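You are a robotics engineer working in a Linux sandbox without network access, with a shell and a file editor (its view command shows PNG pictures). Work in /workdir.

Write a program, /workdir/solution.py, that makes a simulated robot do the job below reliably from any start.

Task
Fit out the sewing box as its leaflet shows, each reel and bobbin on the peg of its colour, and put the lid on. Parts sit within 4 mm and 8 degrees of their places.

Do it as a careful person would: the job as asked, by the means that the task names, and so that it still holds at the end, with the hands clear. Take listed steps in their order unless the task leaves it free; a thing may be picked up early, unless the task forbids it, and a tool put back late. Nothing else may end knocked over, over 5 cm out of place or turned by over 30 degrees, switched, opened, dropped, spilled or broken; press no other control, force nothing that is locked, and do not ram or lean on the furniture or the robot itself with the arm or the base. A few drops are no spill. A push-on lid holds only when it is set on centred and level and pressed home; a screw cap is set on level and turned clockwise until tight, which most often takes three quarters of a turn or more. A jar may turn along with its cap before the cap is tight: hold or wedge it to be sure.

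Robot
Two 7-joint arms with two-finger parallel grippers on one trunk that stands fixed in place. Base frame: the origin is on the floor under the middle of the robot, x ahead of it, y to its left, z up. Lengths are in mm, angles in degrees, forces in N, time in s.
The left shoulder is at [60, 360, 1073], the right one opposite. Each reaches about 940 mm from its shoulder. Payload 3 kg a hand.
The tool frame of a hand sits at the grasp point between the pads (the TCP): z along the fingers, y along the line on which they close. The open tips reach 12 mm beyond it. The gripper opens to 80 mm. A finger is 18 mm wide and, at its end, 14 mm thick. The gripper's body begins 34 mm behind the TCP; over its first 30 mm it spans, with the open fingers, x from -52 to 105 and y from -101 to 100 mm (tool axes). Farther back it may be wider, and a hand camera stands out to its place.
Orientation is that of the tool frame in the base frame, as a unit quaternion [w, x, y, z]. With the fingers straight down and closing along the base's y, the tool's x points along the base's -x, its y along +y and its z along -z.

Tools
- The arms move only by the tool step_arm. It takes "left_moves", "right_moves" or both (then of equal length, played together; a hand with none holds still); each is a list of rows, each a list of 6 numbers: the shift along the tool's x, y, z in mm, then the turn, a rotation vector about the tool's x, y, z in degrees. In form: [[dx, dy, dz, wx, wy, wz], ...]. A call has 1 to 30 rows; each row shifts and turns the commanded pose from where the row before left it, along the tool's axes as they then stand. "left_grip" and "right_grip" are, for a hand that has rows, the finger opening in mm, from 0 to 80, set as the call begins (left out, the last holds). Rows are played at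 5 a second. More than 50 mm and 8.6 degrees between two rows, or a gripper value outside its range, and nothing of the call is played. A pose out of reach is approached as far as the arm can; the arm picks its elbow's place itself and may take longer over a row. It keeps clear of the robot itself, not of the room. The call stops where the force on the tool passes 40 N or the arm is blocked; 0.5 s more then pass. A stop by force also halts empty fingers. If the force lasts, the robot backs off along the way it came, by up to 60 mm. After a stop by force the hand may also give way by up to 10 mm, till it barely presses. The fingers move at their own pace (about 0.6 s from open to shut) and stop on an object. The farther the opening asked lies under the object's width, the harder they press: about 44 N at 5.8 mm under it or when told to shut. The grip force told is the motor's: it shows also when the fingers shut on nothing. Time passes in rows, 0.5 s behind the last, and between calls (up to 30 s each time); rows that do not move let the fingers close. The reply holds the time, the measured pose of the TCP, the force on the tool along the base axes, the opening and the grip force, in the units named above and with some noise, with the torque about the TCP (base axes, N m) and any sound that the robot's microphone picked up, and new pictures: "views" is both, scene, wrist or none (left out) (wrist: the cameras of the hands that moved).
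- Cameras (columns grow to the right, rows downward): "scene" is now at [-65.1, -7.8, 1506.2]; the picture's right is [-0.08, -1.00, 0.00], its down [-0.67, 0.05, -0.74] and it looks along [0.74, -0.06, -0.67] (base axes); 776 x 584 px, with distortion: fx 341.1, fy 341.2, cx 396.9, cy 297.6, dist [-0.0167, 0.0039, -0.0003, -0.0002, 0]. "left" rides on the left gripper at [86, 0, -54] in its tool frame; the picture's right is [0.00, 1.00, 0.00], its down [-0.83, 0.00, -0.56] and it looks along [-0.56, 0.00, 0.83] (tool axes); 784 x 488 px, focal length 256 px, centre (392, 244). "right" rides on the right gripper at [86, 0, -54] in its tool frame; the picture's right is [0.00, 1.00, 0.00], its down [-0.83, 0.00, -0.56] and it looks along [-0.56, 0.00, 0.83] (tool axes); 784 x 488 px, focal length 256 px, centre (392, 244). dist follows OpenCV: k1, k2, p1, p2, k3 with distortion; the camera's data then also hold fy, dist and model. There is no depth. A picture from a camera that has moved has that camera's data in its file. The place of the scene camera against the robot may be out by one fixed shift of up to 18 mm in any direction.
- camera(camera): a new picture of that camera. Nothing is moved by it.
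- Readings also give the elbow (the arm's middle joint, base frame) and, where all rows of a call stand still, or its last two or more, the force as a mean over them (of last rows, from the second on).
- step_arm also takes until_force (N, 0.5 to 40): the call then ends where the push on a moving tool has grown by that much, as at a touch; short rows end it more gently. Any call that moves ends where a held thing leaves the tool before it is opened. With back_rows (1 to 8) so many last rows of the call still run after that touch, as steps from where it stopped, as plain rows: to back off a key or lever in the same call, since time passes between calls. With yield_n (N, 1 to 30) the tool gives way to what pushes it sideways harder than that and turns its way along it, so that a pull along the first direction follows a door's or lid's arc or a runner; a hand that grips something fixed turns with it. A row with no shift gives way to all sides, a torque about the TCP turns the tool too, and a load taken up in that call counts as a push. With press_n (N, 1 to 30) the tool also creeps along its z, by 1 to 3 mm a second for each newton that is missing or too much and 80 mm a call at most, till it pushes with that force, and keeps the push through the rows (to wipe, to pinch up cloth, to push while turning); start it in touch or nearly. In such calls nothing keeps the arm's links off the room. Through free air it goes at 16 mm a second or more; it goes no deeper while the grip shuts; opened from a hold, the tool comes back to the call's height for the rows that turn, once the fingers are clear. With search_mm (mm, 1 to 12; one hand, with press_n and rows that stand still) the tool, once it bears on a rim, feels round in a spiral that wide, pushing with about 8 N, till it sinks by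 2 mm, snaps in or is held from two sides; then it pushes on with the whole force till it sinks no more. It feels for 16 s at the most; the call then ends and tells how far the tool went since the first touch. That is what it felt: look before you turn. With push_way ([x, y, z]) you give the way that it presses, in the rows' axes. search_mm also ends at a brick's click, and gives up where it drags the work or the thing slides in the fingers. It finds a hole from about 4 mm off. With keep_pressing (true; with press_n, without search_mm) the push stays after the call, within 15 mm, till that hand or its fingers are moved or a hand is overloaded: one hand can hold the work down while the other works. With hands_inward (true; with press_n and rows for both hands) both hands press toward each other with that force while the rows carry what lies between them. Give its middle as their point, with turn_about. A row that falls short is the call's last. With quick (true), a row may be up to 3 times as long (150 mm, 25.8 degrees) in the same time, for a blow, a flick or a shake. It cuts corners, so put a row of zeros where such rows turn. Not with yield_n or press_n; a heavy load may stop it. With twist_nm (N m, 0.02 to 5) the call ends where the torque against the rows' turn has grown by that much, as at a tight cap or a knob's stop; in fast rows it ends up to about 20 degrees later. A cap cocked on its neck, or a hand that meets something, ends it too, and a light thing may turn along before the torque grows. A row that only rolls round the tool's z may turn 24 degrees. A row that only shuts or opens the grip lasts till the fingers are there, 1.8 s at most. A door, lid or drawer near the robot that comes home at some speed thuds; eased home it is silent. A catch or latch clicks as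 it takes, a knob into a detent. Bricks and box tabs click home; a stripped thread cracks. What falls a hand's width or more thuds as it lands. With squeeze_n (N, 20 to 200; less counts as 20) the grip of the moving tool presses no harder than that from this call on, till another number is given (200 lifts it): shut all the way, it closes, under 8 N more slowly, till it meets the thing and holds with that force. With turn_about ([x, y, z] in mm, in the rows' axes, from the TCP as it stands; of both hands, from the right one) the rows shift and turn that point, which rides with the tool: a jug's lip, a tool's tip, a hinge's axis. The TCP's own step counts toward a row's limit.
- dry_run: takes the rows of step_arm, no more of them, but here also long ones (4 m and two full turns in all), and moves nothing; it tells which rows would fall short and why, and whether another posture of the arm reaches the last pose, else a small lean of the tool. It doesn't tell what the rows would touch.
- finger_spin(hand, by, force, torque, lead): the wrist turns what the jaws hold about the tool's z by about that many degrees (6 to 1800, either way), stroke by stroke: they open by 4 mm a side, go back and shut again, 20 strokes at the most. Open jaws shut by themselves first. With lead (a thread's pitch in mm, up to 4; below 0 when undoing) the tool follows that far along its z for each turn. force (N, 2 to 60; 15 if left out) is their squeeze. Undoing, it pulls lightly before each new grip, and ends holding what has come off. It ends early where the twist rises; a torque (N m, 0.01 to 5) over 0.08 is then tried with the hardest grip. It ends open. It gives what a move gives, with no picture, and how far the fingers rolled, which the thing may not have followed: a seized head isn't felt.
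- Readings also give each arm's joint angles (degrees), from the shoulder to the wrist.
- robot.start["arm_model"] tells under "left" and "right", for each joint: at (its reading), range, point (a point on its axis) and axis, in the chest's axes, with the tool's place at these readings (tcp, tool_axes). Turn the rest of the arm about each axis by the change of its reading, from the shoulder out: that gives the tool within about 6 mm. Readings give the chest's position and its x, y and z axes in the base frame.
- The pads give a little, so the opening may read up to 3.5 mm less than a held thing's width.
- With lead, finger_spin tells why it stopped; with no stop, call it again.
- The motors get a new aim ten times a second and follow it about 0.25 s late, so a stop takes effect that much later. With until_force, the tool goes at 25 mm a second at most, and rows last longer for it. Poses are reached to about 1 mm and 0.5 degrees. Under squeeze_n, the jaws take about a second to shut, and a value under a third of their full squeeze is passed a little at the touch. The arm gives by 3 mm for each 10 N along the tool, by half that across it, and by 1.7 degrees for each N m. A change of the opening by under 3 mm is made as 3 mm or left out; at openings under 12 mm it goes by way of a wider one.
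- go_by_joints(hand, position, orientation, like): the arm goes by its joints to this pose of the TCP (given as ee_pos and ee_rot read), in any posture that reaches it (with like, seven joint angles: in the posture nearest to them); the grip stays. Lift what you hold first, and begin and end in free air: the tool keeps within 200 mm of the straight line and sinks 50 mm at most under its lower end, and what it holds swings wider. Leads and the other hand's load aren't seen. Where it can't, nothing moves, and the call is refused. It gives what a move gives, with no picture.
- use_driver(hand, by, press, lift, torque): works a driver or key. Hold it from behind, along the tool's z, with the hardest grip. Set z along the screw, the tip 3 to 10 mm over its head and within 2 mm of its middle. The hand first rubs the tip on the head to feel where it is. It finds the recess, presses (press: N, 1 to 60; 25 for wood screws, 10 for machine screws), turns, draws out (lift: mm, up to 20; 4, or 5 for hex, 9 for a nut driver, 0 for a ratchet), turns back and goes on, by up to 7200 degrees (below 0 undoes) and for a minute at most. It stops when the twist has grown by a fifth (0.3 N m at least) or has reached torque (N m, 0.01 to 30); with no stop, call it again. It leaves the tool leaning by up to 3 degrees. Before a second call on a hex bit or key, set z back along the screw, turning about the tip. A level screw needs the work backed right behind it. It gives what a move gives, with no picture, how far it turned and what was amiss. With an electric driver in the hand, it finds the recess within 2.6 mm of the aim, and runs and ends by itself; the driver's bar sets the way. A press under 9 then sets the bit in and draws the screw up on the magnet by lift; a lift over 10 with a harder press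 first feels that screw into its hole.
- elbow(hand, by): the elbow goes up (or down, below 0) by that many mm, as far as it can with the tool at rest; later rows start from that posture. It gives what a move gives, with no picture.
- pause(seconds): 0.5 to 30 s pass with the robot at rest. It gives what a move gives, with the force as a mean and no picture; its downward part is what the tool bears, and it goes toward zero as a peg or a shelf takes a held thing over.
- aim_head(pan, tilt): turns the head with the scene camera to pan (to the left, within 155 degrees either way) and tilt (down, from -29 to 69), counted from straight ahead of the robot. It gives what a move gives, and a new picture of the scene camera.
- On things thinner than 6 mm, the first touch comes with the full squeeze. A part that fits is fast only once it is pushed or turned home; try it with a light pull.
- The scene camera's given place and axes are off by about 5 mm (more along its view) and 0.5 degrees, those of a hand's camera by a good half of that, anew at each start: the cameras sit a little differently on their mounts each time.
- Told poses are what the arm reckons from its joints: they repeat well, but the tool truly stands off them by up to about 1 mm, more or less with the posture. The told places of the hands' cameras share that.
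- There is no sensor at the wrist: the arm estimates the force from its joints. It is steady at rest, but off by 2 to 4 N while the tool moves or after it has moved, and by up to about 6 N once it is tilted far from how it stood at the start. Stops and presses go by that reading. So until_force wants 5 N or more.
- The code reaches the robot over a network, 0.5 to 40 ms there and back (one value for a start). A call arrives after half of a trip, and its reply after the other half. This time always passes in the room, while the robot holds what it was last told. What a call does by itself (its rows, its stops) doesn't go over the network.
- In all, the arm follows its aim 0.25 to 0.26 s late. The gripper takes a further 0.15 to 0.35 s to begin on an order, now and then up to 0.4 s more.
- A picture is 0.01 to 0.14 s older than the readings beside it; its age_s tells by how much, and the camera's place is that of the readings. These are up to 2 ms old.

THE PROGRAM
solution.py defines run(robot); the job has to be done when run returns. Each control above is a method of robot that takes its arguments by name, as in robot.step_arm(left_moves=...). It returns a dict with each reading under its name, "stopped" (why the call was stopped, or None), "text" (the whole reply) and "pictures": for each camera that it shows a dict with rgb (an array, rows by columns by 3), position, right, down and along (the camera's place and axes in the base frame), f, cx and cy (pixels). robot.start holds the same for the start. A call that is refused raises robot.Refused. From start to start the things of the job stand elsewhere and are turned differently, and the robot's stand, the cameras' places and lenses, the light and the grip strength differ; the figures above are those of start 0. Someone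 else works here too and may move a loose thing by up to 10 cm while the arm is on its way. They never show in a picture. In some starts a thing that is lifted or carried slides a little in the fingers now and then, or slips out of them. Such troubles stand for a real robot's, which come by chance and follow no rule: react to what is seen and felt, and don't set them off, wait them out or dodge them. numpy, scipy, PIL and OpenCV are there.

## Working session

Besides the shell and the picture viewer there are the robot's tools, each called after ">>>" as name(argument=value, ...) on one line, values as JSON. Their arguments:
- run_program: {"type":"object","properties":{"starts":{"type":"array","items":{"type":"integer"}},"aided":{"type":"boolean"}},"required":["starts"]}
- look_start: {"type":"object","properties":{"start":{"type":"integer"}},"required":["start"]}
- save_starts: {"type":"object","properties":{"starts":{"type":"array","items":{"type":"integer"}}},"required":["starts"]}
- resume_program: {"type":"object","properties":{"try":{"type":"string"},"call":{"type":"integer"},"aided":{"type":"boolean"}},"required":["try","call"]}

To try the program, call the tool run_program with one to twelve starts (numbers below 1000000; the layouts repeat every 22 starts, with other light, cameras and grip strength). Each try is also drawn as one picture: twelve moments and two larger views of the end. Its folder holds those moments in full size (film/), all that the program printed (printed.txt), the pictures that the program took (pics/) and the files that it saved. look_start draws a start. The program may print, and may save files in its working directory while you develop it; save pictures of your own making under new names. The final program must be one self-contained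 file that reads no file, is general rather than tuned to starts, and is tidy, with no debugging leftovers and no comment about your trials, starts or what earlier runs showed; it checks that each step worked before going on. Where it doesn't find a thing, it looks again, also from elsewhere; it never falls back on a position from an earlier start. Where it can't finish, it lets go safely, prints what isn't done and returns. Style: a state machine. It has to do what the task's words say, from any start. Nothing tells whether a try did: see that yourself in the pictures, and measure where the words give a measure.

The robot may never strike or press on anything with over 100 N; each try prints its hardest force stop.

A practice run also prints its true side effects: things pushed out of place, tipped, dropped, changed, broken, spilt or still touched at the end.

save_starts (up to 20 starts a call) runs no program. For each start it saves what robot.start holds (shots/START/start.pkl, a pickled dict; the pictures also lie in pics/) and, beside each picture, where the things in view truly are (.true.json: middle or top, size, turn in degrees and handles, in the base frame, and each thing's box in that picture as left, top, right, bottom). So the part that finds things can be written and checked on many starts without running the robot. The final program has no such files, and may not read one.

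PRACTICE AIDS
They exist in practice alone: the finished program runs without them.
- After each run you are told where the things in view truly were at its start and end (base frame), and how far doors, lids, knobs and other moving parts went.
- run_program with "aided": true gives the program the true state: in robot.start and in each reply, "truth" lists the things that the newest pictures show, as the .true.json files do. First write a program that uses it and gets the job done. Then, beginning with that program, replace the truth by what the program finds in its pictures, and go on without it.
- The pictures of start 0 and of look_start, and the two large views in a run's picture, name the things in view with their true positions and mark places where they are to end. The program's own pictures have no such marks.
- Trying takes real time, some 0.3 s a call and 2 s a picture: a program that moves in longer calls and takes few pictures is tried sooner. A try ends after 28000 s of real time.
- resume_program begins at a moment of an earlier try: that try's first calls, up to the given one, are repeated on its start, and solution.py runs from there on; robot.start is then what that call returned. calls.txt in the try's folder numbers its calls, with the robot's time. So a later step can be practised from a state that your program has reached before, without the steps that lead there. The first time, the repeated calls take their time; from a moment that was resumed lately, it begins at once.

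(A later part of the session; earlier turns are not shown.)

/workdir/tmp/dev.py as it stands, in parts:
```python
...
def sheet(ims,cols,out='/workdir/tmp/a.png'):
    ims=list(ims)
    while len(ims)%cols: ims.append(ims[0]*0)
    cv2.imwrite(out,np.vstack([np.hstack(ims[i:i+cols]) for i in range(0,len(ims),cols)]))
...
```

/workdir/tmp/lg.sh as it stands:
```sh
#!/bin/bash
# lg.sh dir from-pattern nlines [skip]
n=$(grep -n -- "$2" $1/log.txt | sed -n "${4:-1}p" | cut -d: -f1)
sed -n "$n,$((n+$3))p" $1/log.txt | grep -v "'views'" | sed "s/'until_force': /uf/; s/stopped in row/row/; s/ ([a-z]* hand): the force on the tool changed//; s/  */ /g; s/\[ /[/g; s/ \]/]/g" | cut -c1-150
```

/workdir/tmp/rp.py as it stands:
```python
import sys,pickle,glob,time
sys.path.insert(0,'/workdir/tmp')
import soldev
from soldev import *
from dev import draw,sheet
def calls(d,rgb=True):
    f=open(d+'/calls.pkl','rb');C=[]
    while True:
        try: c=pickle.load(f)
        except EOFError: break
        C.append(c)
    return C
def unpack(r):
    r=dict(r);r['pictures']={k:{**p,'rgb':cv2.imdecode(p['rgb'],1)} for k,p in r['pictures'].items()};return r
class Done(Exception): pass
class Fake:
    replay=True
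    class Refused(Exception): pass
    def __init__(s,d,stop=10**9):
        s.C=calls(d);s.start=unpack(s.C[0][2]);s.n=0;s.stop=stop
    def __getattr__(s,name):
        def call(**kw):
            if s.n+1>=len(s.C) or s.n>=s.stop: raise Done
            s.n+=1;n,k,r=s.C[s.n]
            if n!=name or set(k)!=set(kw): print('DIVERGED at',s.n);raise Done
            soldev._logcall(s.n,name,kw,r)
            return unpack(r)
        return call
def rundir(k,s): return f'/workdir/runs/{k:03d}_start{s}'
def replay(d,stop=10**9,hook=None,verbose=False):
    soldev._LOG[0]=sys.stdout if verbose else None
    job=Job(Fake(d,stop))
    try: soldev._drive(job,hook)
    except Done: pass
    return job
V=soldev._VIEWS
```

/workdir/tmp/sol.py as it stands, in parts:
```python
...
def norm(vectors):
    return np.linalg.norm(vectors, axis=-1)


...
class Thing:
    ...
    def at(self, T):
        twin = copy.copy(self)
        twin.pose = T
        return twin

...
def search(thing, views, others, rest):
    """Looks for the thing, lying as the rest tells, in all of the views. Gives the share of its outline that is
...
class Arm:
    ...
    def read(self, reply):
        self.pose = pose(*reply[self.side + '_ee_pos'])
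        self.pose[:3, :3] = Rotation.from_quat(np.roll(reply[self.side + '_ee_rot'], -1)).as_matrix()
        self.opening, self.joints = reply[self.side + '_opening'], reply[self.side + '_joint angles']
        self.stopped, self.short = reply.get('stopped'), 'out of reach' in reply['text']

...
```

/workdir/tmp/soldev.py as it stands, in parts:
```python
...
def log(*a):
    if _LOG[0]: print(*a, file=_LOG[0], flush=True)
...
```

```bash
cd /workdir; L=tmp/lg.sh; for s in 25 42 45; do grep "search rack" runs/016_start$s/log.txt | cut -c1-100 | head -3; $L runs/016_start$s "STATE approach rack" 4; done; $L runs/016_start43 "STATE grasp rack" 10; $L runs/016_start51 "STATE grasp second" 10; $L runs/016_start39 "STATE align lid" 30
```

```text
    search rack (array([661.9,  11.9, 741.6]), 4, 0) 0.74
    search rack (array([674.1,  64.6, 741.6]), -6, 0) 0.92
STATE approach rack
 plan right cost 1.8 fall 0.0 pick [64.24 20.] 575 place [59.69 20.] 697 hold [0. 0. 53.] open 26 to box
 #168 l 27 {'left_grip': 80.0} t298 [650.1, 430.5, 1019.6] F [-0.9, -0.4, -0.3] o 79.9 
 #169 r 0 {'hand': 'left', 'position': [650.0, 430.0, 1020.0], 'orientation': [0.0, 0.0, 1.0, 0.0], 'like': [0.0, 15.0, 0.0, 120.0, 0.0, 55.0, 0.0]} t
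 #170 r 25 {'right_grip': 26.0} t306 [661.5, 11.4, 874.1] F [1.0, -0.5, 0.3] o 25.9 
    search rack (array([687.3,  -3.3, 739.7]), 4, 0) 0.92
    search rack (array([648.1,  59.9, 739.7]), 4, 0) 0.92
STATE approach rack
 plan right cost 2.7 fall 0.0 pick [44.37 25.] 571 place [39.8 25.] 698 hold [0. 0. 53.] open 26 to box
 #98 l 28 {'left_grip': 80.0} t191 [648.1, 429.6, 1020.9] F [-0.8, 0.6, -2.5] o 80.0 
 #99 r 0 {'hand': 'left', 'position': [650.0, 430.0, 1020.0], 'orientation': [0.0, 0.0, 1.0, 0.0], 'like': [0.0, 15.0, 0.0, 120.0, 0.0, 55.0, 0.0]} t1
 #100 r 24 {'right_grip': 26.0} t198 [688.1, -4.1, 870.9] F [0.7, 1.7, 1.8] o 26.1 
    search rack (array([665.4, -29.3, 739.9]), -4, 0) 0.91
    search rack (array([661.8, -99. , 739.9]), -4, 0) 0.89
STATE approach rack
 plan right cost 1.8 fall 0.0 pick [55.76 20.] 555 place [60.04 20.] 697 hold [0. 0. 53.] open 26 to box
 #98 l 27 {'left_grip': 80.0} t192 [647.2, 429.4, 1020.8] F [0.3, -0.4, -1.8] o 79.6 
 #99 r 0 {'hand': 'left', 'position': [650.0, 430.0, 1020.0], 'orientation': [0.0, 0.0, 1.0, 0.0], 'like': [0.0, 15.0, 0.0, 120.0, 0.0, 55.0, 0.0]} t1
 #100 r 23 {'right_grip': 26.0} t199 [667.4, -29.0, 874.4] F [-0.2, -1.8, 0.0] o 25.9 
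STATE grasp rack
 #106 r 6 {'squeeze_n': 200, 'right_grip': 0.0} t215 [627.0, -26.5, 793.5] F [0.6, 1.3, -0.8] o 14.9 
 fit rack [107] sup 0.82 at [627.16 -26.33 740.81] d [0.13 0.11 0.] [0. 0. 0.03]
 fit rack [107] sup 0.83 at [627.13 -26.33 740.85] d [-0.03 0. 0.04] [0.05 0.07 0.02]
STATE carry rack
 #108 r 5 t218 [626.6, -26.7, 808.1] F [0.7, 2.5, -2.2] o 13.9 
 #109 r 4 t219 [626.6, -27.3, 839.3] F [-1.0, 1.2, -0.7] o 13.9 
 #110 r 11 t221 [738.8, -16.2, 845.1] F [-0.8, 1.3, 0.1] o 0.0 STOP row 7 (right hand): the held thing left the tool; 
STATE back_off rack
 #111 r 7 t223 [739.4, -15.9, 905.2] F [0.1, 2.0, 1.0] o 0.0 
STATE grasp second short divider
 #82 l 6 {'squeeze_n': 200, 'left_grip': 0.0} t166 [645.8, 275.5, 765.2] F [1.5, 1.2, 1.8] o 4.7 
 fit second short divider [83] sup 0.80 at [645.09 265.65 743.5] d [-0.03 0.02 0.] [0. 0. -0.34]
 fit second short divider [83] sup 0.83 at [645.08 265.68 743.59] d [-0. 0.04 0.09] [0.08 -0.05 -0.17]
STATE carry second short divider
 #84 l 5 t168 [646.3, 275.4, 779.6] F [0.5, 1.6, -1.0] o 4.7 
 #85 l 2 t169 [646.4, 275.6, 783.6] F [1.4, 1.5, 0.1] o 4.7 
 #86 l 26 t172 [677.9, 163.2, 819.8] F [1.2, 0.5, 0.6] o 0.0 STOP row 10 (left hand): the held thing left the tool; 
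STATE back_off second short divider
 #87 l 7 t174 [677.4, 163.2, 880.2] F [0.4, 0.6, -0.6] o 0.0 
STATE align lid
 #430 l 2 {uf10} t916 [761.8, -9.2, 887.1] F [0.1, -0.5, -0.6] o 23.0 
 fit lid [431] sup 0.69 at [761.53 -9.14 816.09] d [-0.01 0.27 -0.38] [0.03 -0.21 -0.26]
 fit box [431] sup 0.34 at [761.36 -11.64 741.18] d [-0.46 -1.65 0.08] [0. 0. -0.17]
 #432 l 5 {uf10} t920 [762.5, -10.5, 852.9] F [0.0, -0.6, -1.6] o 23.0 
 fit lid [433] sup 0.73 at [762.15 -10.98 782.02] d [0.01 -0.17 -0.25] [-0.02 -0.01 -0.24]
 fit box [431, 433] sup 0.26 at [760.09 -10.02 742.51] d [-1.73 -0.03 1.4] [0. 0. -0.18]
STATE insert lid
 #434 l 2 t922 [762.1, -8.9, 849.4] F [-0.2, -1.8, -2.0] o 23.0 
 #435 l 7 {uf7} t924 [762.2, -9.1, 844.0] F [-1.2, -0.6, 2.0] o 23.0 
 #436 l 2 {uf7} t925 [762.2, -9.1, 844.0] F [-2.5, 0.1, 5.5] o 23.0 
STATE release lid
 #437 l 5 {uf18} t927 [762.3, -9.1, 843.9] F [-7.0, 2.6, 14.8] o 23.0 
 #438 l 2 t928 [762.3, -9.2, 843.9] F [-1.3, -0.2, 3.8] o 23.0 
 #439 l 6 {'left_grip': 33.0} t931 [762.2, -9.1, 843.9] F [0.3, -0.9, -0.1] o 33.1 
 #440 l 7 t933 [762.0, -9.4, 870.6] F [-0.5, 0.9, -2.2] o 33.1 
 #441 l 3 {'left_grip': 80.0} t934 [761.6, -9.6, 913.4] F [-0.8, 0.7, -2.5] o 79.6 
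STATE check lid
 fit box [442] sup 0.26 at [761.46 -10.6 741.6] d [-0.36 -0.61 0.49] [0. 0. -0.06]
 fit lid [442] sup 0.94 at [762.27 -7.84 773.72] d [0.44 2.15 2.62] [1.5 -0.08 -0.24]
STATE search_again lid
 #443 l 10 {'left_grip': 80.0} t938 [729.7, 60.3, 898.8] F [0.2, 0.3, -0.1] o 79.6 
 #445 l 7 {'left_grip': 80.0} t941 [768.2, 1.4, 898.7] F [-0.4, 1.9, 0.9] o 79.6 
 #447 l 8 {'left_grip': 80.0} t945 [723.5, -75.7, 900.2] F [-0.2, 0.9, 0.2] o 79.6 
 fit box [446, 444, 448] sup 0.34 at [762.24 -11.29 741.1] d [0.42 -1.3 0.] [0. 0. -0.24]
```

```bash
cd /workdir/tmp; cat > raw2.py <<'E'
# raw2.py run start:call ...
from rp import *
ims=[];CC={}
for a in sys.argv[2:]:
    s,k=map(int,a.split(':'))
    if s not in CC: CC={s:calls(rundir(int(sys.argv[1]),s))}
    C=CC[s]
    while not C[k][2]['pictures']: k+=1
    im=np.ascontiguousarray(list(unpack(C[k][2])['pictures'].values())[0]['rgb'][::-1,::-1,::-1]);im=cv2.resize(im,(588,366),interpolation=cv2.INTER_AREA)
    cv2.putText(im,f'{s}:{k}',(4,26),0,.7,(0,0,255),2);ims.append(im)
sheet(ims,3)
E
python raw2.py 16 31:345 38:266 40:163 41:266 39:442 39:446 43:113 43:115 51:89
```

```text
(no output)
```

View /workdir/tmp/a.png

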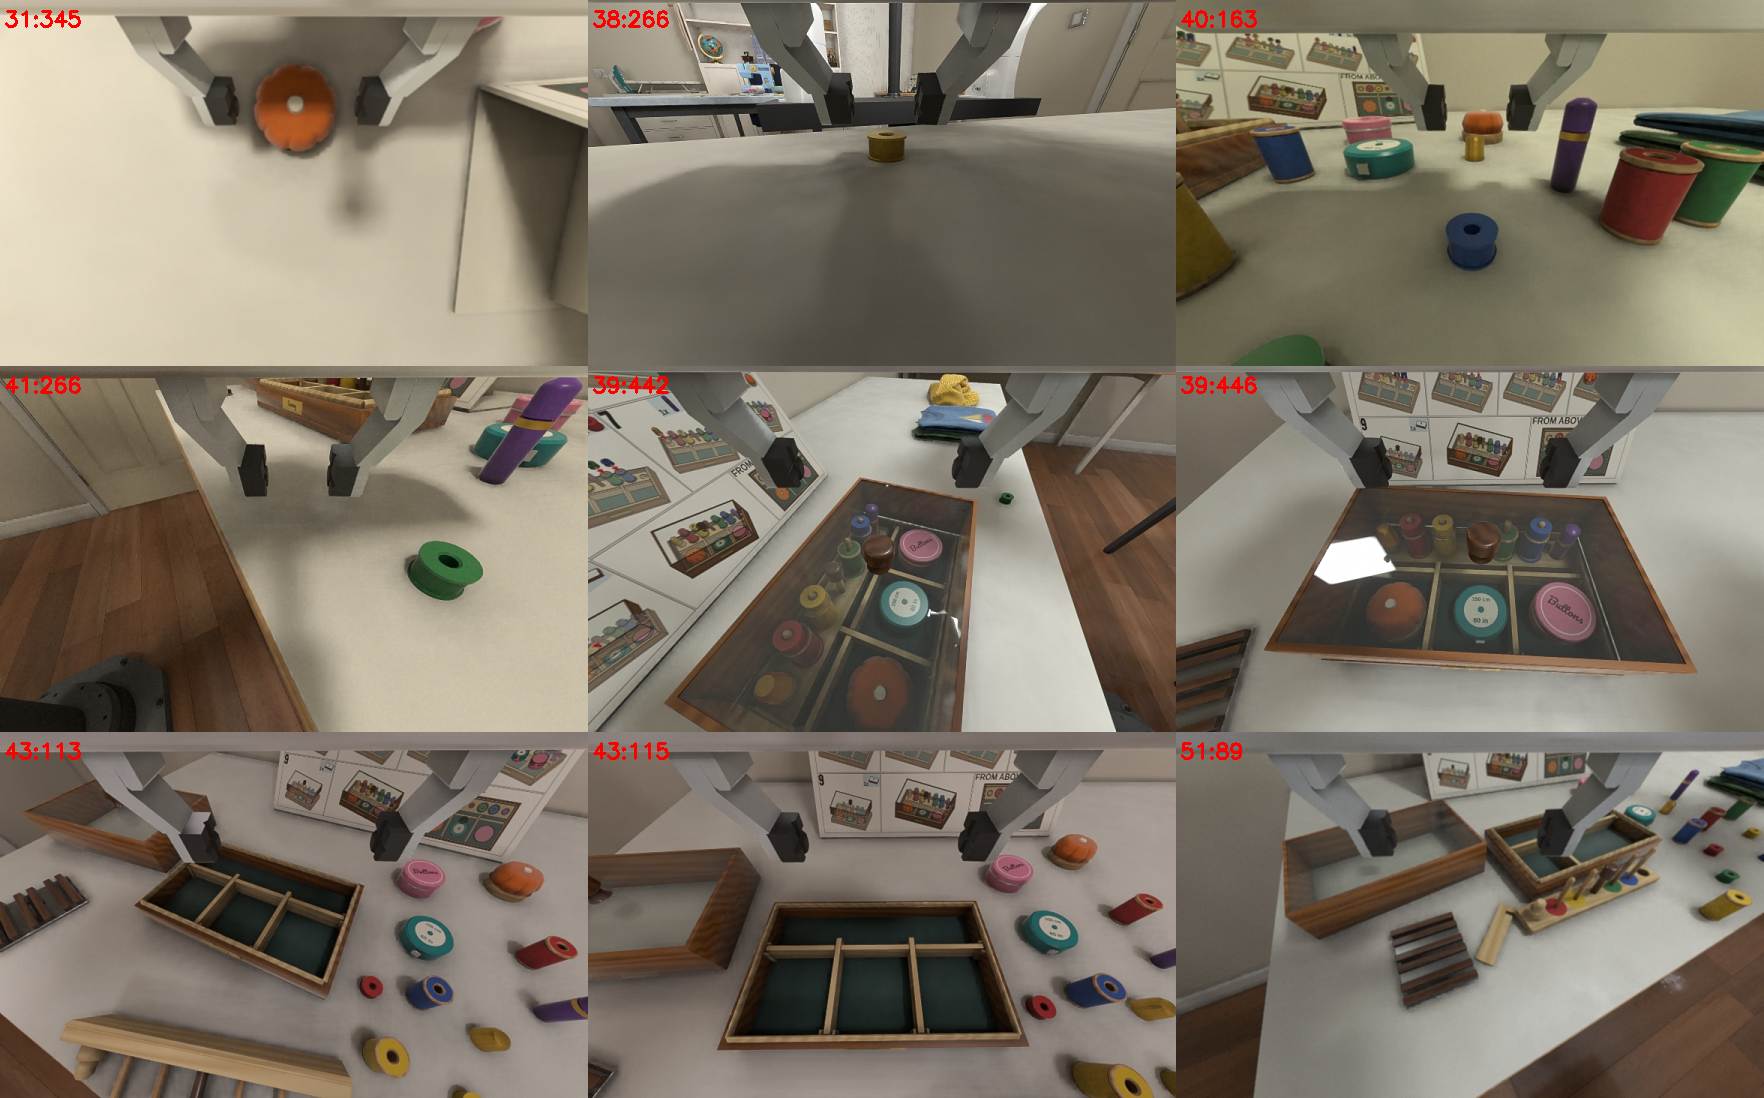

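```bash
cd /workdir/tmp; cat > slides.py <<'E'
import sys,re,glob,numpy as np
for run in sys.argv[1:]:
  for d in sorted(glob.glob(f'/workdir/runs/{run}_start*')):
    try: L=open(d+'/log.txt').read().split('STATE ')
    except: continue
    out=[];ops=[]
    for i,b in enumerate(L):
        h=b.split('\n')[0].split()
        if h and h[0]=='grasp':
            name=' '.join(h[1:]);o0=float(re.search(r' o ([\d.]+)',b).group(1))
            txt=''.join(x for x in L[i+1:i+3] if x.startswith(('carry','align')))
            os=[float(x) for x in re.findall(r' o ([\d.]+)',txt)]
            f0=re.findall(r'fit '+name+r' .*sup ([\d.]+) at.* d \[(.*?)\] \[(.*?)\]',b)
            f=re.findall(r'fit '+name+r' .*sup ([\d.]+) at.* d \[(.*?)\] \[(.*?)\]',txt)
            nm=''.join(w[0] for w in name.split())
            if os and abs(os[-1]-o0)>0.5: out.append(f'{nm}:o{o0}>{os[-1]}')
            if f:
                m=max(np.linalg.norm(np.array(x[1].split(),float)) for x in f[:2]);r=max(np.linalg.norm(np.array(x[2].split(),float)) for x in f[:2])
                if len(f)>2 or m>1.3 or r>1.3: out.append(f'{nm}:d{m:.1f}/r{r:.1f}/s{f0[-1][0]}>{f[0][0]}'+('M' if len(f)>2 else ''))
    print(d[-11:],' '.join(out))
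E
python slides.py 015 016; grep -h "^STATE check lid" -A3 ../runs/016_start39/log.txt | grep "fit lid" | cut -c1-120; grep "fit box" ../runs/016_start39/log.txt | sed -n '40,62p' | cut -c1-130
```

```text
015_start24 p:d4.8/r1.0/s0.31>0.21M
015_start26 nc:d0.4/r0.3/s0.83>0.64M p:d1.8/r2.2/s0.25>0.38 bt:d1.6/r0.1/s0.94>0.91 l:d1.3/r0.5/s0.67>0.67
015_start27 nc:d0.5/r0.5/s0.89>0.65M p:d4.4/r1.1/s0.32>0.18M
015_start28 nc:d0.6/r0.7/s0.81>0.62M t:d0.7/r1.4/s0.58>0.74 l:d3.1/r1.2/s0.71>0.55 l:o22.9>0.0
016_start25 rr:o24.1>22.6 rr:d3.3/r0.5/s0.70>0.16M
016_start31 yr:d0.2/r0.1/s0.66>0.54M yb:d0.6/r0.3/s0.69>0.72M nc:d0.6/r0.7/s0.82>0.64M
016_start37 yb:d0.4/r0.8/s0.65>0.57M nc:d0.5/r0.4/s0.80>0.72M t:d1.3/r0.2/s0.87>0.60M bt:d2.2/r0.5/s0.87>0.86 l:d5.7/r3.5/s0.57>0.43
016_start38 rr:d1.1/r1.4/s0.67>0.57
016_start39 ssd:d0.4/r0.3/s0.94>0.63M rr:d2.8/r1.3/s0.72>0.54M nc:d0.8/r0.8/s0.81>0.65M
016_start40 nc:d0.7/r0.8/s0.65>0.59M
016_start41 nc:d0.7/r0.6/s0.79>0.66M
016_start42 
016_start43 ssd:d2.6/r0.8/s0.82>0.89 r:o14.9>0.0
016_start44 nc:d0.8/r0.8/s0.92>0.70M p:d1.1/r1.6/s0.56>0.66
016_start45 
016_start51 ssd:o4.7>0.0
    fit lid [442] sup 0.94 at [762.27  -7.84 773.72] d [0.44 2.15 2.62] [ 1.5  -0.08 -0.24]
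    fit lid [479] sup 0.84 at [762.4   -5.51 771.33] d [0.57 4.48 0.22] [-0.06  0.19 -0.09]
    fit lid [510] sup 0.93 at [762.44  -8.03 774.02] d [0.62 1.96 2.91] [ 1.17 -0.04 -0.08]
    fit lid [544] sup 0.87 at [762.68  -5.33 771.36] d [0.86 4.66 0.25] [-0.08  0.13 -0.07]
    fit lid [577] sup 0.94 at [762.97  -7.77 773.81] d [1.15 2.22 2.7 ] [ 1.49 -0.04 -0.44]
    fit lid [609] sup 0.93 at [762.68  -7.55 773.57] d [0.86 2.44 2.47] [ 0.98 -0.06 -0.08]
    fit lid [643] sup 0.86 at [762.47  -5.41 771.3 ] d [0.65 4.58 0.19] [-0.07  0.15 -0.06]
    fit lid [676] sup 0.93 at [762.55  -8.29 773.7 ] d [0.73 1.7  2.59] [ 1.5  -0.02 -0.1 ]
    fit lid [755] sup 0.88 at [761.6  -10.69 773.81] d [-0.29 -1.15  0.  ] [-0.   -0.    0.37]
    fit lid [824] sup 0.89 at [761.46 -12.31 774.01] d [ 0.03 -1.84  0.  ] [-0.  -0.   0.1]
    fit box [514, 512, 516] sup 0.20 at [759.48 -11.2  741.1 ] d [-2.34 -1.21  0.  ] [ 0.    0.   -0.01]
    fit box [514, 512, 516] sup 0.22 at [762.32 -11.63 740.6 ] d [ 0.5  -1.64 -0.51] [0. 0. 0.]
    fit box [530] sup 0.39 at [761.62 -12.08 741.14] d [-0.2  -2.08  0.03] [0.   0.   0.03]
    fit box [530, 532] sup 0.26 at [761.82 -10.59 740.85] d [-0.01 -0.6  -0.25] [0.   0.   0.02]
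    fit box [544] sup 0.20 at [761.65  -9.5  740.63] d [-0.18  0.49 -0.48] [ 0.    0.   -0.09]
    fit box [548, 546, 550] sup 0.17 at [759.58  -8.28 741.1 ] d [-2.24  1.71  0.  ] [ 0.    0.   -0.01]
    fit box [548, 546, 550] sup 0.07 at [759.29  -8.25 740.95] d [-2.54  1.74 -0.15] [0.   0.   0.06]
    fit box [566] sup 0.36 at [761.76 -11.58 741.17] d [-0.07 -1.58  0.07] [ 0.    0.   -0.16]
    fit box [566, 568] sup 0.23 at [760.44  -9.99 742.41] d [-1.38  0.    1.31] [ 0.    0.   -0.17]
    fit box [577] sup 0.24 at [761.86 -10.82 741.51] d [ 0.04 -0.83  0.4 ] [ 0.    0.   -0.04]
    fit box [581, 579, 583] sup 0.38 at [762.45 -11.41 741.1 ] d [ 0.63 -1.42  0.  ] [ 0.    0.   -0.29]
    fit box [581, 579, 583] sup 0.40 at [762.24 -11.94 740.3 ] d [ 0.42 -1.95 -0.8 ] [ 0.    0.   -0.15]
    fit box [599] sup 0.42 at [761.88 -12.28 740.9 ] d [ 0.06 -2.29 -0.2 ] [0.   0.   0.09]
    fit box [599, 601] sup 0.33 at [761.84 -11.56 740.24] d [ 0.02 -1.57 -0.87] [0.   0.   0.05]
    fit box [609] sup 0.21 at [761.28  -9.91 740.78] d [-0.54  0.08 -0.32] [ 0.   0.  -0.1]
    fit box [613, 615, 611] sup 0.19 at [760.64 -13.22 741.1 ] d [-1.18 -3.23  0.  ] [ 0.    0.   -0.08]
    fit box [613, 615, 611] sup 0.28 at [763.77 -13.32 742.23] d [ 1.95 -3.33  1.13] [ 0.    0.   -0.03]
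    fit box [629] sup 0.41 at [761.94 -12.14 741.05] d [ 0.11 -2.15 -0.05] [0.   0.   0.02]
    fit box [629, 631] sup 0.34 at [762.05 -12.15 741.03] d [ 0.23 -2.16 -0.07] [0.   0.   0.01]
    fit box [643] sup 0.25 at [761.49  -9.15 740.48] d [-0.33  0.84 -0.62] [ 0.    0.   -0.07]
    fit box [647, 649, 645] sup 0.12 at [761.13  -8.36 741.1 ] d [-0.69  1.63  0.  ] [ 0.    0.   -0.05]
    fit box [647, 649, 645] sup 0.10 at [760.55  -8.3  741.13] d [-1.28  1.69  0.03] [0.   0.   0.06]
    fit box [665] sup 0.34 at [761.11 -10.57 742.02] d [-0.71 -0.58  0.92] [0.   0.   0.45]
```

```bash
cd /workdir/tmp; ./lg.sh ../runs/016_start39 "STATE check needle" 112 | grep -v "#.* r \|plan" | cut -c1-110; ./lg.sh ../runs/016_start39 "STATE insert button" 8
```

```text
STATE check needle case
 fit rack [323] sup 0.84 at [809.76 -9.28 748.66] d [-0.01 0.12 0.05] [0. 0. 0.1]
 fit needle case [323] sup 0.61 at [808.79 -105.64 752.95] d [-0.55 -0.36 0.29] [-0.18 0.35 0.]
STATE accept needle case
STATE choose needle case
STATE approach thimble
 #326 l 30 {'left_grip': 28.0} t662 [679.6, -142.0, 852.6] F [0.4, 1.4, -0.3] o 28.5 
 #327 l 4 {'left_grip': 28.0} t664 [682.3, -199.1, 835.2] F [-1.1, 1.0, -0.3] o 28.5 
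 fit thimble [328] sup 1.00 at [680.16 -199.42 740.84] d [-0.59 0.47 0.] [0. 0. 0.]
 #329 l 4 {uf10} t668 [680.9, -199.3, 778.0] F [-2.0, -1.6, 0.6] o 28.5 
 fit thimble [330] sup 0.90 at [679.73 -198.23 740.84] d [-0.43 1.19 0.] [0. 0. -0.]
 fit thimble [328, 330] sup 1.00 at [680.36 -199.94 739.94] d [0.2 -0.52 -0.91] [0. 0. -0.]
 #331 l 2 t670 [680.9, -200.3, 775.0] F [-1.8, -1.6, 1.2] o 28.5 
 #332 l 8 {uf8} t673 [680.9, -199.3, 756.8] F [-1.4, -0.8, 2.0] o 28.5 
STATE grasp thimble
 #333 l 6 {'squeeze_n': 200, 'left_grip': 0.0} t675 [680.9, -199.6, 757.2] F [-1.7, -0.3, 1.4] o 17.9 
 fit thimble [334] sup 0.47 at [681.05 -199.71 739.93] d [0.11 0.01 -0.] [0. 0. -0.]
 fit thimble [334] sup 0.77 at [680.97 -199.66 740.49] d [-0.08 0.06 0.56] [0.59 0.23 -0.]
STATE carry thimble
 #335 l 5 t679 [680.8, -199.1, 772.2] F [-1.4, -0.8, 0.4] o 17.9 
 #336 l 2 t696 [681.1, -199.3, 778.7] F [0.1, -0.5, 0.1] o 17.9 
 #337 l 19 t730 [808.8, 86.7, 846.7] F [-0.8, 0.7, 1.0] o 17.6 
STATE align thimble
 #338 l 2 {uf10} t731 [808.9, 86.6, 846.7] F [-0.7, 0.7, 1.0] o 17.6 
 fit thimble [339] sup 0.75 at [808.83 86.44 829.91] d [-0.16 -0.06 0.48] [-0.18 0.01 0.]
 fit rack [339] sup 0.82 at [809.64 -9.81 748.37] d [-0.11 -0.53 -0.29] [0. 0. -0.05]
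 #340 l 5 {uf10} t734 [809.7, 86.3, 812.7] F [0.1, 0.9, 1.2] o 17.6 
 fit thimble [341] sup 0.77 at [809.57 86.38 796.11] d [-0.22 0.03 0.68] [0.66 0.19 -0.]
 fit rack [339, 341] sup 0.82 at [809.59 -10.13 748.19] d [-0.05 -0.32 -0.18] [0. 0. 0.08]
STATE insert thimble
 #342 l 2 t737 [809.8, 86.6, 809.7] F [0.0, 0.5, 1.0] o 17.6 
 #343 l 10 {uf7} t740 [810.1, 86.3, 797.1] F [-0.3, -1.4, 0.1] o 17.6 
 #344 l 3 {uf7} t741 [810.1, 86.5, 792.6] F [-0.2, -1.2, 1.5] o 17.6 
STATE release thimble
 #345 l 6 {'left_grip': 28.0} t743 [810.0, 86.3, 792.6] F [-0.8, -1.4, 1.0] o 27.7 
 #346 l 8 t745 [810.3, 86.0, 822.2] F [0.5, -0.8, -0.9] o 27.7 
 #347 l 3 {'left_grip': 80.0} t747 [810.0, 86.4, 867.1] F [0.6, -1.4, -0.6] o 79.6 
STATE check thimble
 fit rack [348] sup 0.87 at [809.57 -10.43 748.79] d [-0.02 -0.3 0.6] [0. 0. -0.14]
 fit thimble [348] sup 0.87 at [809.98 84.79 776.47] d [-0.2 -0.77 -0.32] [-0.36 -0.55 -0.]
STATE accept thimble
STATE choose thimble
STATE approach pincushion
 #349 l 22 {'left_grip': 80.0} t753 [649.5, 429.6, 1020.5] F [-1.4, -1.3, 2.0] o 79.6 
 fit pincushion [352] sup 0.82 at [872.9 -319.53 740.84] d [-0.45 -0.73 0.] [0. 0. -0.]
 fit pincushion [354] sup 0.59 at [872.97 -319.05 740.84] d [0.07 0.48 0.] [0. 0. 0.]
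 fit pincushion [352, 354] sup 0.76 at [873.19 -319.31 741.78] d [0.29 0.22 0.94] [0. 0. 0.]
STATE grasp pincushion
 fit pincushion [358] sup 0.52 at [872.83 -319.26 741.78] d [-0.21 0.32 -0.] [0. 0. -0.]
 fit pincushion [358] sup 0.57 at [872.28 -319.01 741.62] d [-0.55 0.25 -0.17] [0.38 0.65 -0.]
STATE carry pincushion
STATE align pincushion
 fit pincushion [363] sup 0.56 at [740.37 66.93 816.69] d [-0. -0.21 0.21] [-0.14 -0.14 0.]
 fit box [363] sup 0.73 at [765.05 -9.75 740.86] d [-0.52 0.4 0.07] [0. 0. -0.03]
 fit pincushion [365] sup 0.49 at [738.2 68.23 781.43] d [-0.2 -0.06 0.04] [0.01 0.14 -0.]
 fit box [363, 365] sup 0.64 at [764.98 -9.78 741.03] d [-0.07 -0.03 0.17] [0. 0. 0.02]
STATE insert pincushion
STATE release pincushion
STATE check pincushion
 fit box [372] sup 0.51 at [765.29 -9.1 741.8] d [0.31 0.68 0.77] [0. 0. -1.19]
 fit pincushion [372] sup 0.61 at [739.28 70.32 750.06] d [-1.62 1.72 0.27] [0.49 0.71 -0.]
STATE accept pincushion
STATE choose pincushion
STATE approach tape measure
 fit tape measure [374] sup 0.89 at [786.17 -225.3 740.84] d [0.01 -0.02 0.] [0. 0. 0.]
 fit tape measure [376] sup 0.78 at [786.1 -225.69 740.84] d [-0.07 -0.39 0.] [0. 0. 0.]
 fit tape measure [374, 376] sup 0.87 at [786.41 -225.41 740.51] d [0.23 -0.11 -0.34] [0. 0. 0.]
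STATE grasp tape measure
 fit tape measure [380] sup 0.78 at [786.29 -225.34 740.51] d [-0.02 -0.11 -0.] [0. 0. 0.]
 fit tape measure [380] sup 0.79 at [786.31 -225.37 740.46] d [0.02 -0.03 -0.05] [-0.15 0.04 0.]
STATE insert button tin
 #409 r 2 t873 [735.9, -86.7, 806.8] F [0.6, -0.1, -2.5] o 52.3 
 #410 r 10 {uf7} t876 [736.1, -86.3, 792.8] F [0.4, 2.0, -1.2] o 52.3 
 #411 r 3 {uf7} t877 [735.5, -86.0, 788.6] F [0.3, 1.6, -3.1] o 52.3 
STATE release button tin
 #412 r 6 {'right_grip': 64.0} t880 [735.5, -87.4, 789.9] F [1.2, -1.2, -2.0] o 64.4 
 #413 r 8 t882 [735.9, -87.5, 819.3] F [0.2, 1.6, -3.0] o 64.4 
 #414 r 3 {'right_grip': 80.0} t883 [735.5, -87.9, 863.9] F [0.4, 0.7, -3.2] o 80.0 
STATE check button tin
```

```bash
cd /workdir/tmp; awk '/STATE carry tape/,/STATE align lid/' ../runs/016_start39/log.txt | grep "fit box\|fit tape\|fit button\|STATE check\|fit lid" | cut -c1-120;  for s in 37 44; do echo; awk '/STATE check thimble/,/STATE accept lid/' ../runs/016_start$s/log.txt | grep "fit box\|fit rack\|STATE check\|fit lid" | cut -c1-120; done; python raw2.py 16 39:415 39:431 39:433 37:440 37:442 37:444
```

```text
    fit tape measure [384] sup 0.84 at [739.13  -8.29 816.97] d [-0.19 -0.17  0.07] [-0.12  0.26  0.  ]
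    fit box [384] sup 0.49 at [763.9   -8.83 742.22] d [-1.39  0.27  0.42] [ 0.    0.   -0.14]
    fit tape measure [386] sup 0.81 at [738.09  -7.75 783.28] d [ 0.04  0.07 -0.03] [ 0.07 -0.02  0.  ]
    fit box [384, 386] sup 0.55 at [764.4  -10.13 740.06] d [ 0.5  -1.3  -2.16] [ 0.    0.   -0.04]
STATE check tape measure
    fit box [393] sup 0.46 at [764.34  -9.95 740.22] d [-0.06  0.18  0.16] [0.   0.   0.01]
    fit tape measure [393] sup 0.76 at [738.48  -9.55 748.81] d [ 0.63 -0.39  0.59] [ 0.26 -0.55 -0.  ]
    fit button tin [396] sup 0.80 at [ 876.43 -207.65  740.84] d [-1.86 -0.49  0.  ] [ 0.  0. -0.]
    fit button tin [398] sup 0.69 at [ 876.62 -207.46  740.84] d [0.2  0.19 0.  ] [0. 0. 0.]
    fit button tin [396, 398] sup 0.77 at [ 876.31 -207.49  740.53] d [-0.12  0.17 -0.31] [0. 0. 0.]
    fit button tin [402] sup 0.61 at [ 876.04 -207.24  740.53] d [-0.31  0.03 -0.  ] [0. 0. 0.]
    fit button tin [402] sup 0.61 at [ 876.14 -207.24  740.67] d [ 0.1  -0.    0.13] [-0.01 -0.08 -0.  ]
    fit button tin [406] sup 0.53 at [736.06 -86.58 815.8 ] d [ 0.39 -0.41  0.56] [-0.55 -0.38 -0.  ]
    fit box [406] sup 0.39 at [764.35 -11.14 741.23] d [ 0.02 -1.19  1.  ] [ 0.   0.  -0.1]
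    fit button tin [408] sup 0.56 at [735.31 -86.3  781.94] d [ 0.2  -0.17  0.3 ] [-0.09 -0.1  -0.  ]
    fit box [406, 408] sup 0.34 at [764.34  -9.41 741.24] d [0.01 0.54 1.02] [ 0.    0.   -0.12]
STATE check button tin
    fit box [415] sup 0.44 at [761.82  -9.99 741.1 ] d [-2.51 -0.04  0.88] [ 0.    0.   -0.86]
    fit button tin [415] sup 0.74 at [733.36 -86.32 749.22] d [ 1.49 -0.61  0.11] [ 0.14 -0.12  0.  ]
    fit lid [419] sup 0.85 at [834.21 275.64 740.84] d [ 1.15 -0.14  0.  ] [0.   0.   0.33]
    fit lid [421] sup 0.71 at [833.56 276.88 740.84] d [-0.65  1.24  0.  ] [0.   0.   0.32]
    fit lid [419, 421] sup 0.83 at [833.92 275.67 740.27] d [-0.28  0.03 -0.57] [ 0.    0.   -0.06]
    fit lid [425] sup 0.62 at [833.5  275.65 740.27] d [-0.33  0.02  0.  ] [ 0.    0.   -0.08]
    fit lid [425] sup 0.69 at [833.44 276.19 739.87] d [-0.05  0.55 -0.4 ] [ 0.07 -0.25 -0.22]

STATE check thimble
    fit rack [359] sup 0.86 at [ 810.9  -110.24  748.11] d [-0.13 -0.31  0.04] [ 0.    0.   -0.07]
    fit box [371] sup 0.62 at [ 765.49 -110.74  741.5 ] d [-1.41 -0.9   1.39] [0.   0.   0.23]
    fit box [371, 373] sup 0.56 at [ 765.62 -110.13  740.86] d [ 0.13  0.62 -0.64] [0.   0.   0.11]
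STATE check pincushion
    fit box [380] sup 0.62 at [ 762.82 -109.39  741.25] d [-2.81  0.73  0.39] [0.   0.   0.79]
    fit box [393] sup 0.73 at [ 763.59 -108.54  740.29] d [ 0.78  0.86 -0.96] [0.   0.   0.66]
    fit box [393, 395] sup 0.65 at [ 763.5  -108.77  739.91] d [-0.09 -0.23 -0.38] [ 0.    0.   -0.05]
STATE check tape measure
    fit box [402] sup 0.73 at [ 763.27 -108.51  740.57] d [-0.23  0.26  0.66] [0.   0.   0.02]
    fit box [416] sup 0.61 at [ 763.72 -108.71  741.12] d [ 0.45 -0.2   0.55] [ 0.    0.   -0.07]
    fit box [416, 418] sup 0.55 at [ 763.62 -108.78  740.66] d [-0.1  -0.07 -0.46] [0.   0.   0.06]
STATE check button tin
    fit box [425] sup 0.71 at [ 763.43 -108.64  741.37] d [-0.19  0.14  0.72] [ 0.    0.   -0.02]
    fit lid [430] sup 0.77 at [852.42 167.12 740.35] d [ 0.81 -1.02  0.  ] [ 0.   0.  -0.2]
    fit lid [432] sup 0.58 at [852.68 167.06 740.35] d [ 0.26 -0.06  0.  ] [0.   0.   0.05]
    fit lid [430, 432] sup 0.67 at [852.32 166.43 741.29] d [-0.1  -0.69  0.93] [0.   0.   0.03]
    fit lid [436] sup 0.37 at [852.42 166.33 741.29] d [ 0.16  0.08 -0.  ] [0. 0. 0.]
    fit lid [436] sup 0.57 at [852.45 166.18 739.96] d [ 0.04 -0.14 -1.33] [-0.1   0.21 -0.03]
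    fit lid [442] sup 0.43 at [ 758.17 -108.34  818.52] d [-5.4   0.12  1.84] [ 0.13  3.5  -0.25]
    fit box [442] sup 0.59 at [ 762.18 -108.81  739.63] d [-1.25 -0.17 -1.74] [ 0.    0.   -0.07]
    fit lid [444] sup 0.67 at [ 764.09 -109.25  775.62] d [-3.23 -0.02 -2.68] [-0.03  0.25 -0.24]
    fit box [442, 444] sup 0.40 at [ 763.28 -108.91  739.47] d [ 1.1  -0.1  -0.16] [0.   0.   0.09]
STATE check lid
    fit box [453] sup 0.25 at [ 762.62 -108.88  737.92] d [ 0.45 -0.07 -1.71] [0.   0.   0.01]
    fit lid [453] sup 0.98 at [ 761.98 -109.38  770.44] d [-0.2  -0.58  0.81] [-0.06  0.78  0.15]

STATE check thimble
    fit rack [360] sup 0.89 at [806.98  -8.18 748.67] d [ 0.1   0.1  -0.05] [ 0.  0. -0.]
    fit box [373] sup 0.78 at [761.94  -9.21 740.79] d [-1.05 -1.66  0.12] [0.   0.   0.64]
    fit box [373, 375] sup 0.70 at [761.9   -9.21 740.81] d [-0.04  0.    0.02] [ 0.    0.   -0.09]
STATE check pincushion
    fit box [382] sup 0.78 at [761.85  -9.33 740.8 ] d [-0.05 -0.12 -0.01] [0.   0.   0.21]
    fit box [395] sup 0.74 at [762.26  -8.59 740.59] d [ 0.41  0.74 -0.21] [0.   0.   0.02]
    fit box [395, 397] sup 0.69 at [762.29  -8.45 740.63] d [0.03 0.14 0.04] [ 0.    0.   -0.01]
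STATE check tape measure
    fit box [404] sup 0.73 at [762.21  -8.28 740.81] d [-0.07  0.18  0.18] [0.   0.   0.05]
    fit box [417] sup 0.76 at [761.87  -9.06 741.81] d [-0.35 -0.78  1.  ] [ 0.    0.   -0.04]
    fit box [417, 419] sup 0.68 at [761.91  -9.77 741.72] d [ 0.05 -0.71 -0.09] [0.   0.   0.06]
STATE check button tin
    fit box [426] sup 0.79 at [762.08  -9.37 742.09] d [0.16 0.41 0.36] [ 0.   0.  -0.1]
    fit lid [430] sup 0.82 at [838.27 275.43 741.39] d [ 0.95 -1.06 -0.  ] [ 0.    0.   -0.14]
    fit lid [432] sup 0.71 at [837.85 276.39 741.39] d [-0.42  0.97 -0.  ] [0.   0.   0.28]
    fit lid [430, 432] sup 0.86 at [838.19 275.29 740.82] d [-0.08 -0.13 -0.57] [ 0.    0.   -0.04]
    fit lid [436] sup 0.56 at [838.44 275.57 740.82] d [-0.05  0.07 -0.  ] [ 0.    0.   -0.07]
    fit lid [436] sup 0.65 at [838.25 276.27 740.14] d [-0.19  0.71 -0.68] [ 0.25 -0.29 -0.07]
    fit lid [442] sup 0.65 at [761.96  -8.56 817.06] d [-0.15  0.65 -0.66] [ 0.22 -0.22 -0.05]
    fit box [442] sup 0.48 at [762.89  -8.96 739.99] d [ 0.82  0.41 -2.1 ] [0.   0.   0.18]
    fit lid [444] sup 0.70 at [762.34  -8.35 780.02] d [-0.14  0.16 -0.4 ] [ 0.13  0.03 -0.02]
    fit box [442, 444] sup 0.39 at [763.03  -9.09 740.03] d [ 0.13 -0.13  0.05] [0.   0.   0.06]
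STATE check lid
    fit box [453] sup 0.31 at [763.03 -10.4  739.42] d [ 0.13 -1.44 -0.57] [0.   0.   0.06]
    fit lid [453] sup 0.92 at [762.89  -8.66 770.91] d [-0.01  0.3   0.93] [ 0.23 -0.22  0.36]
```

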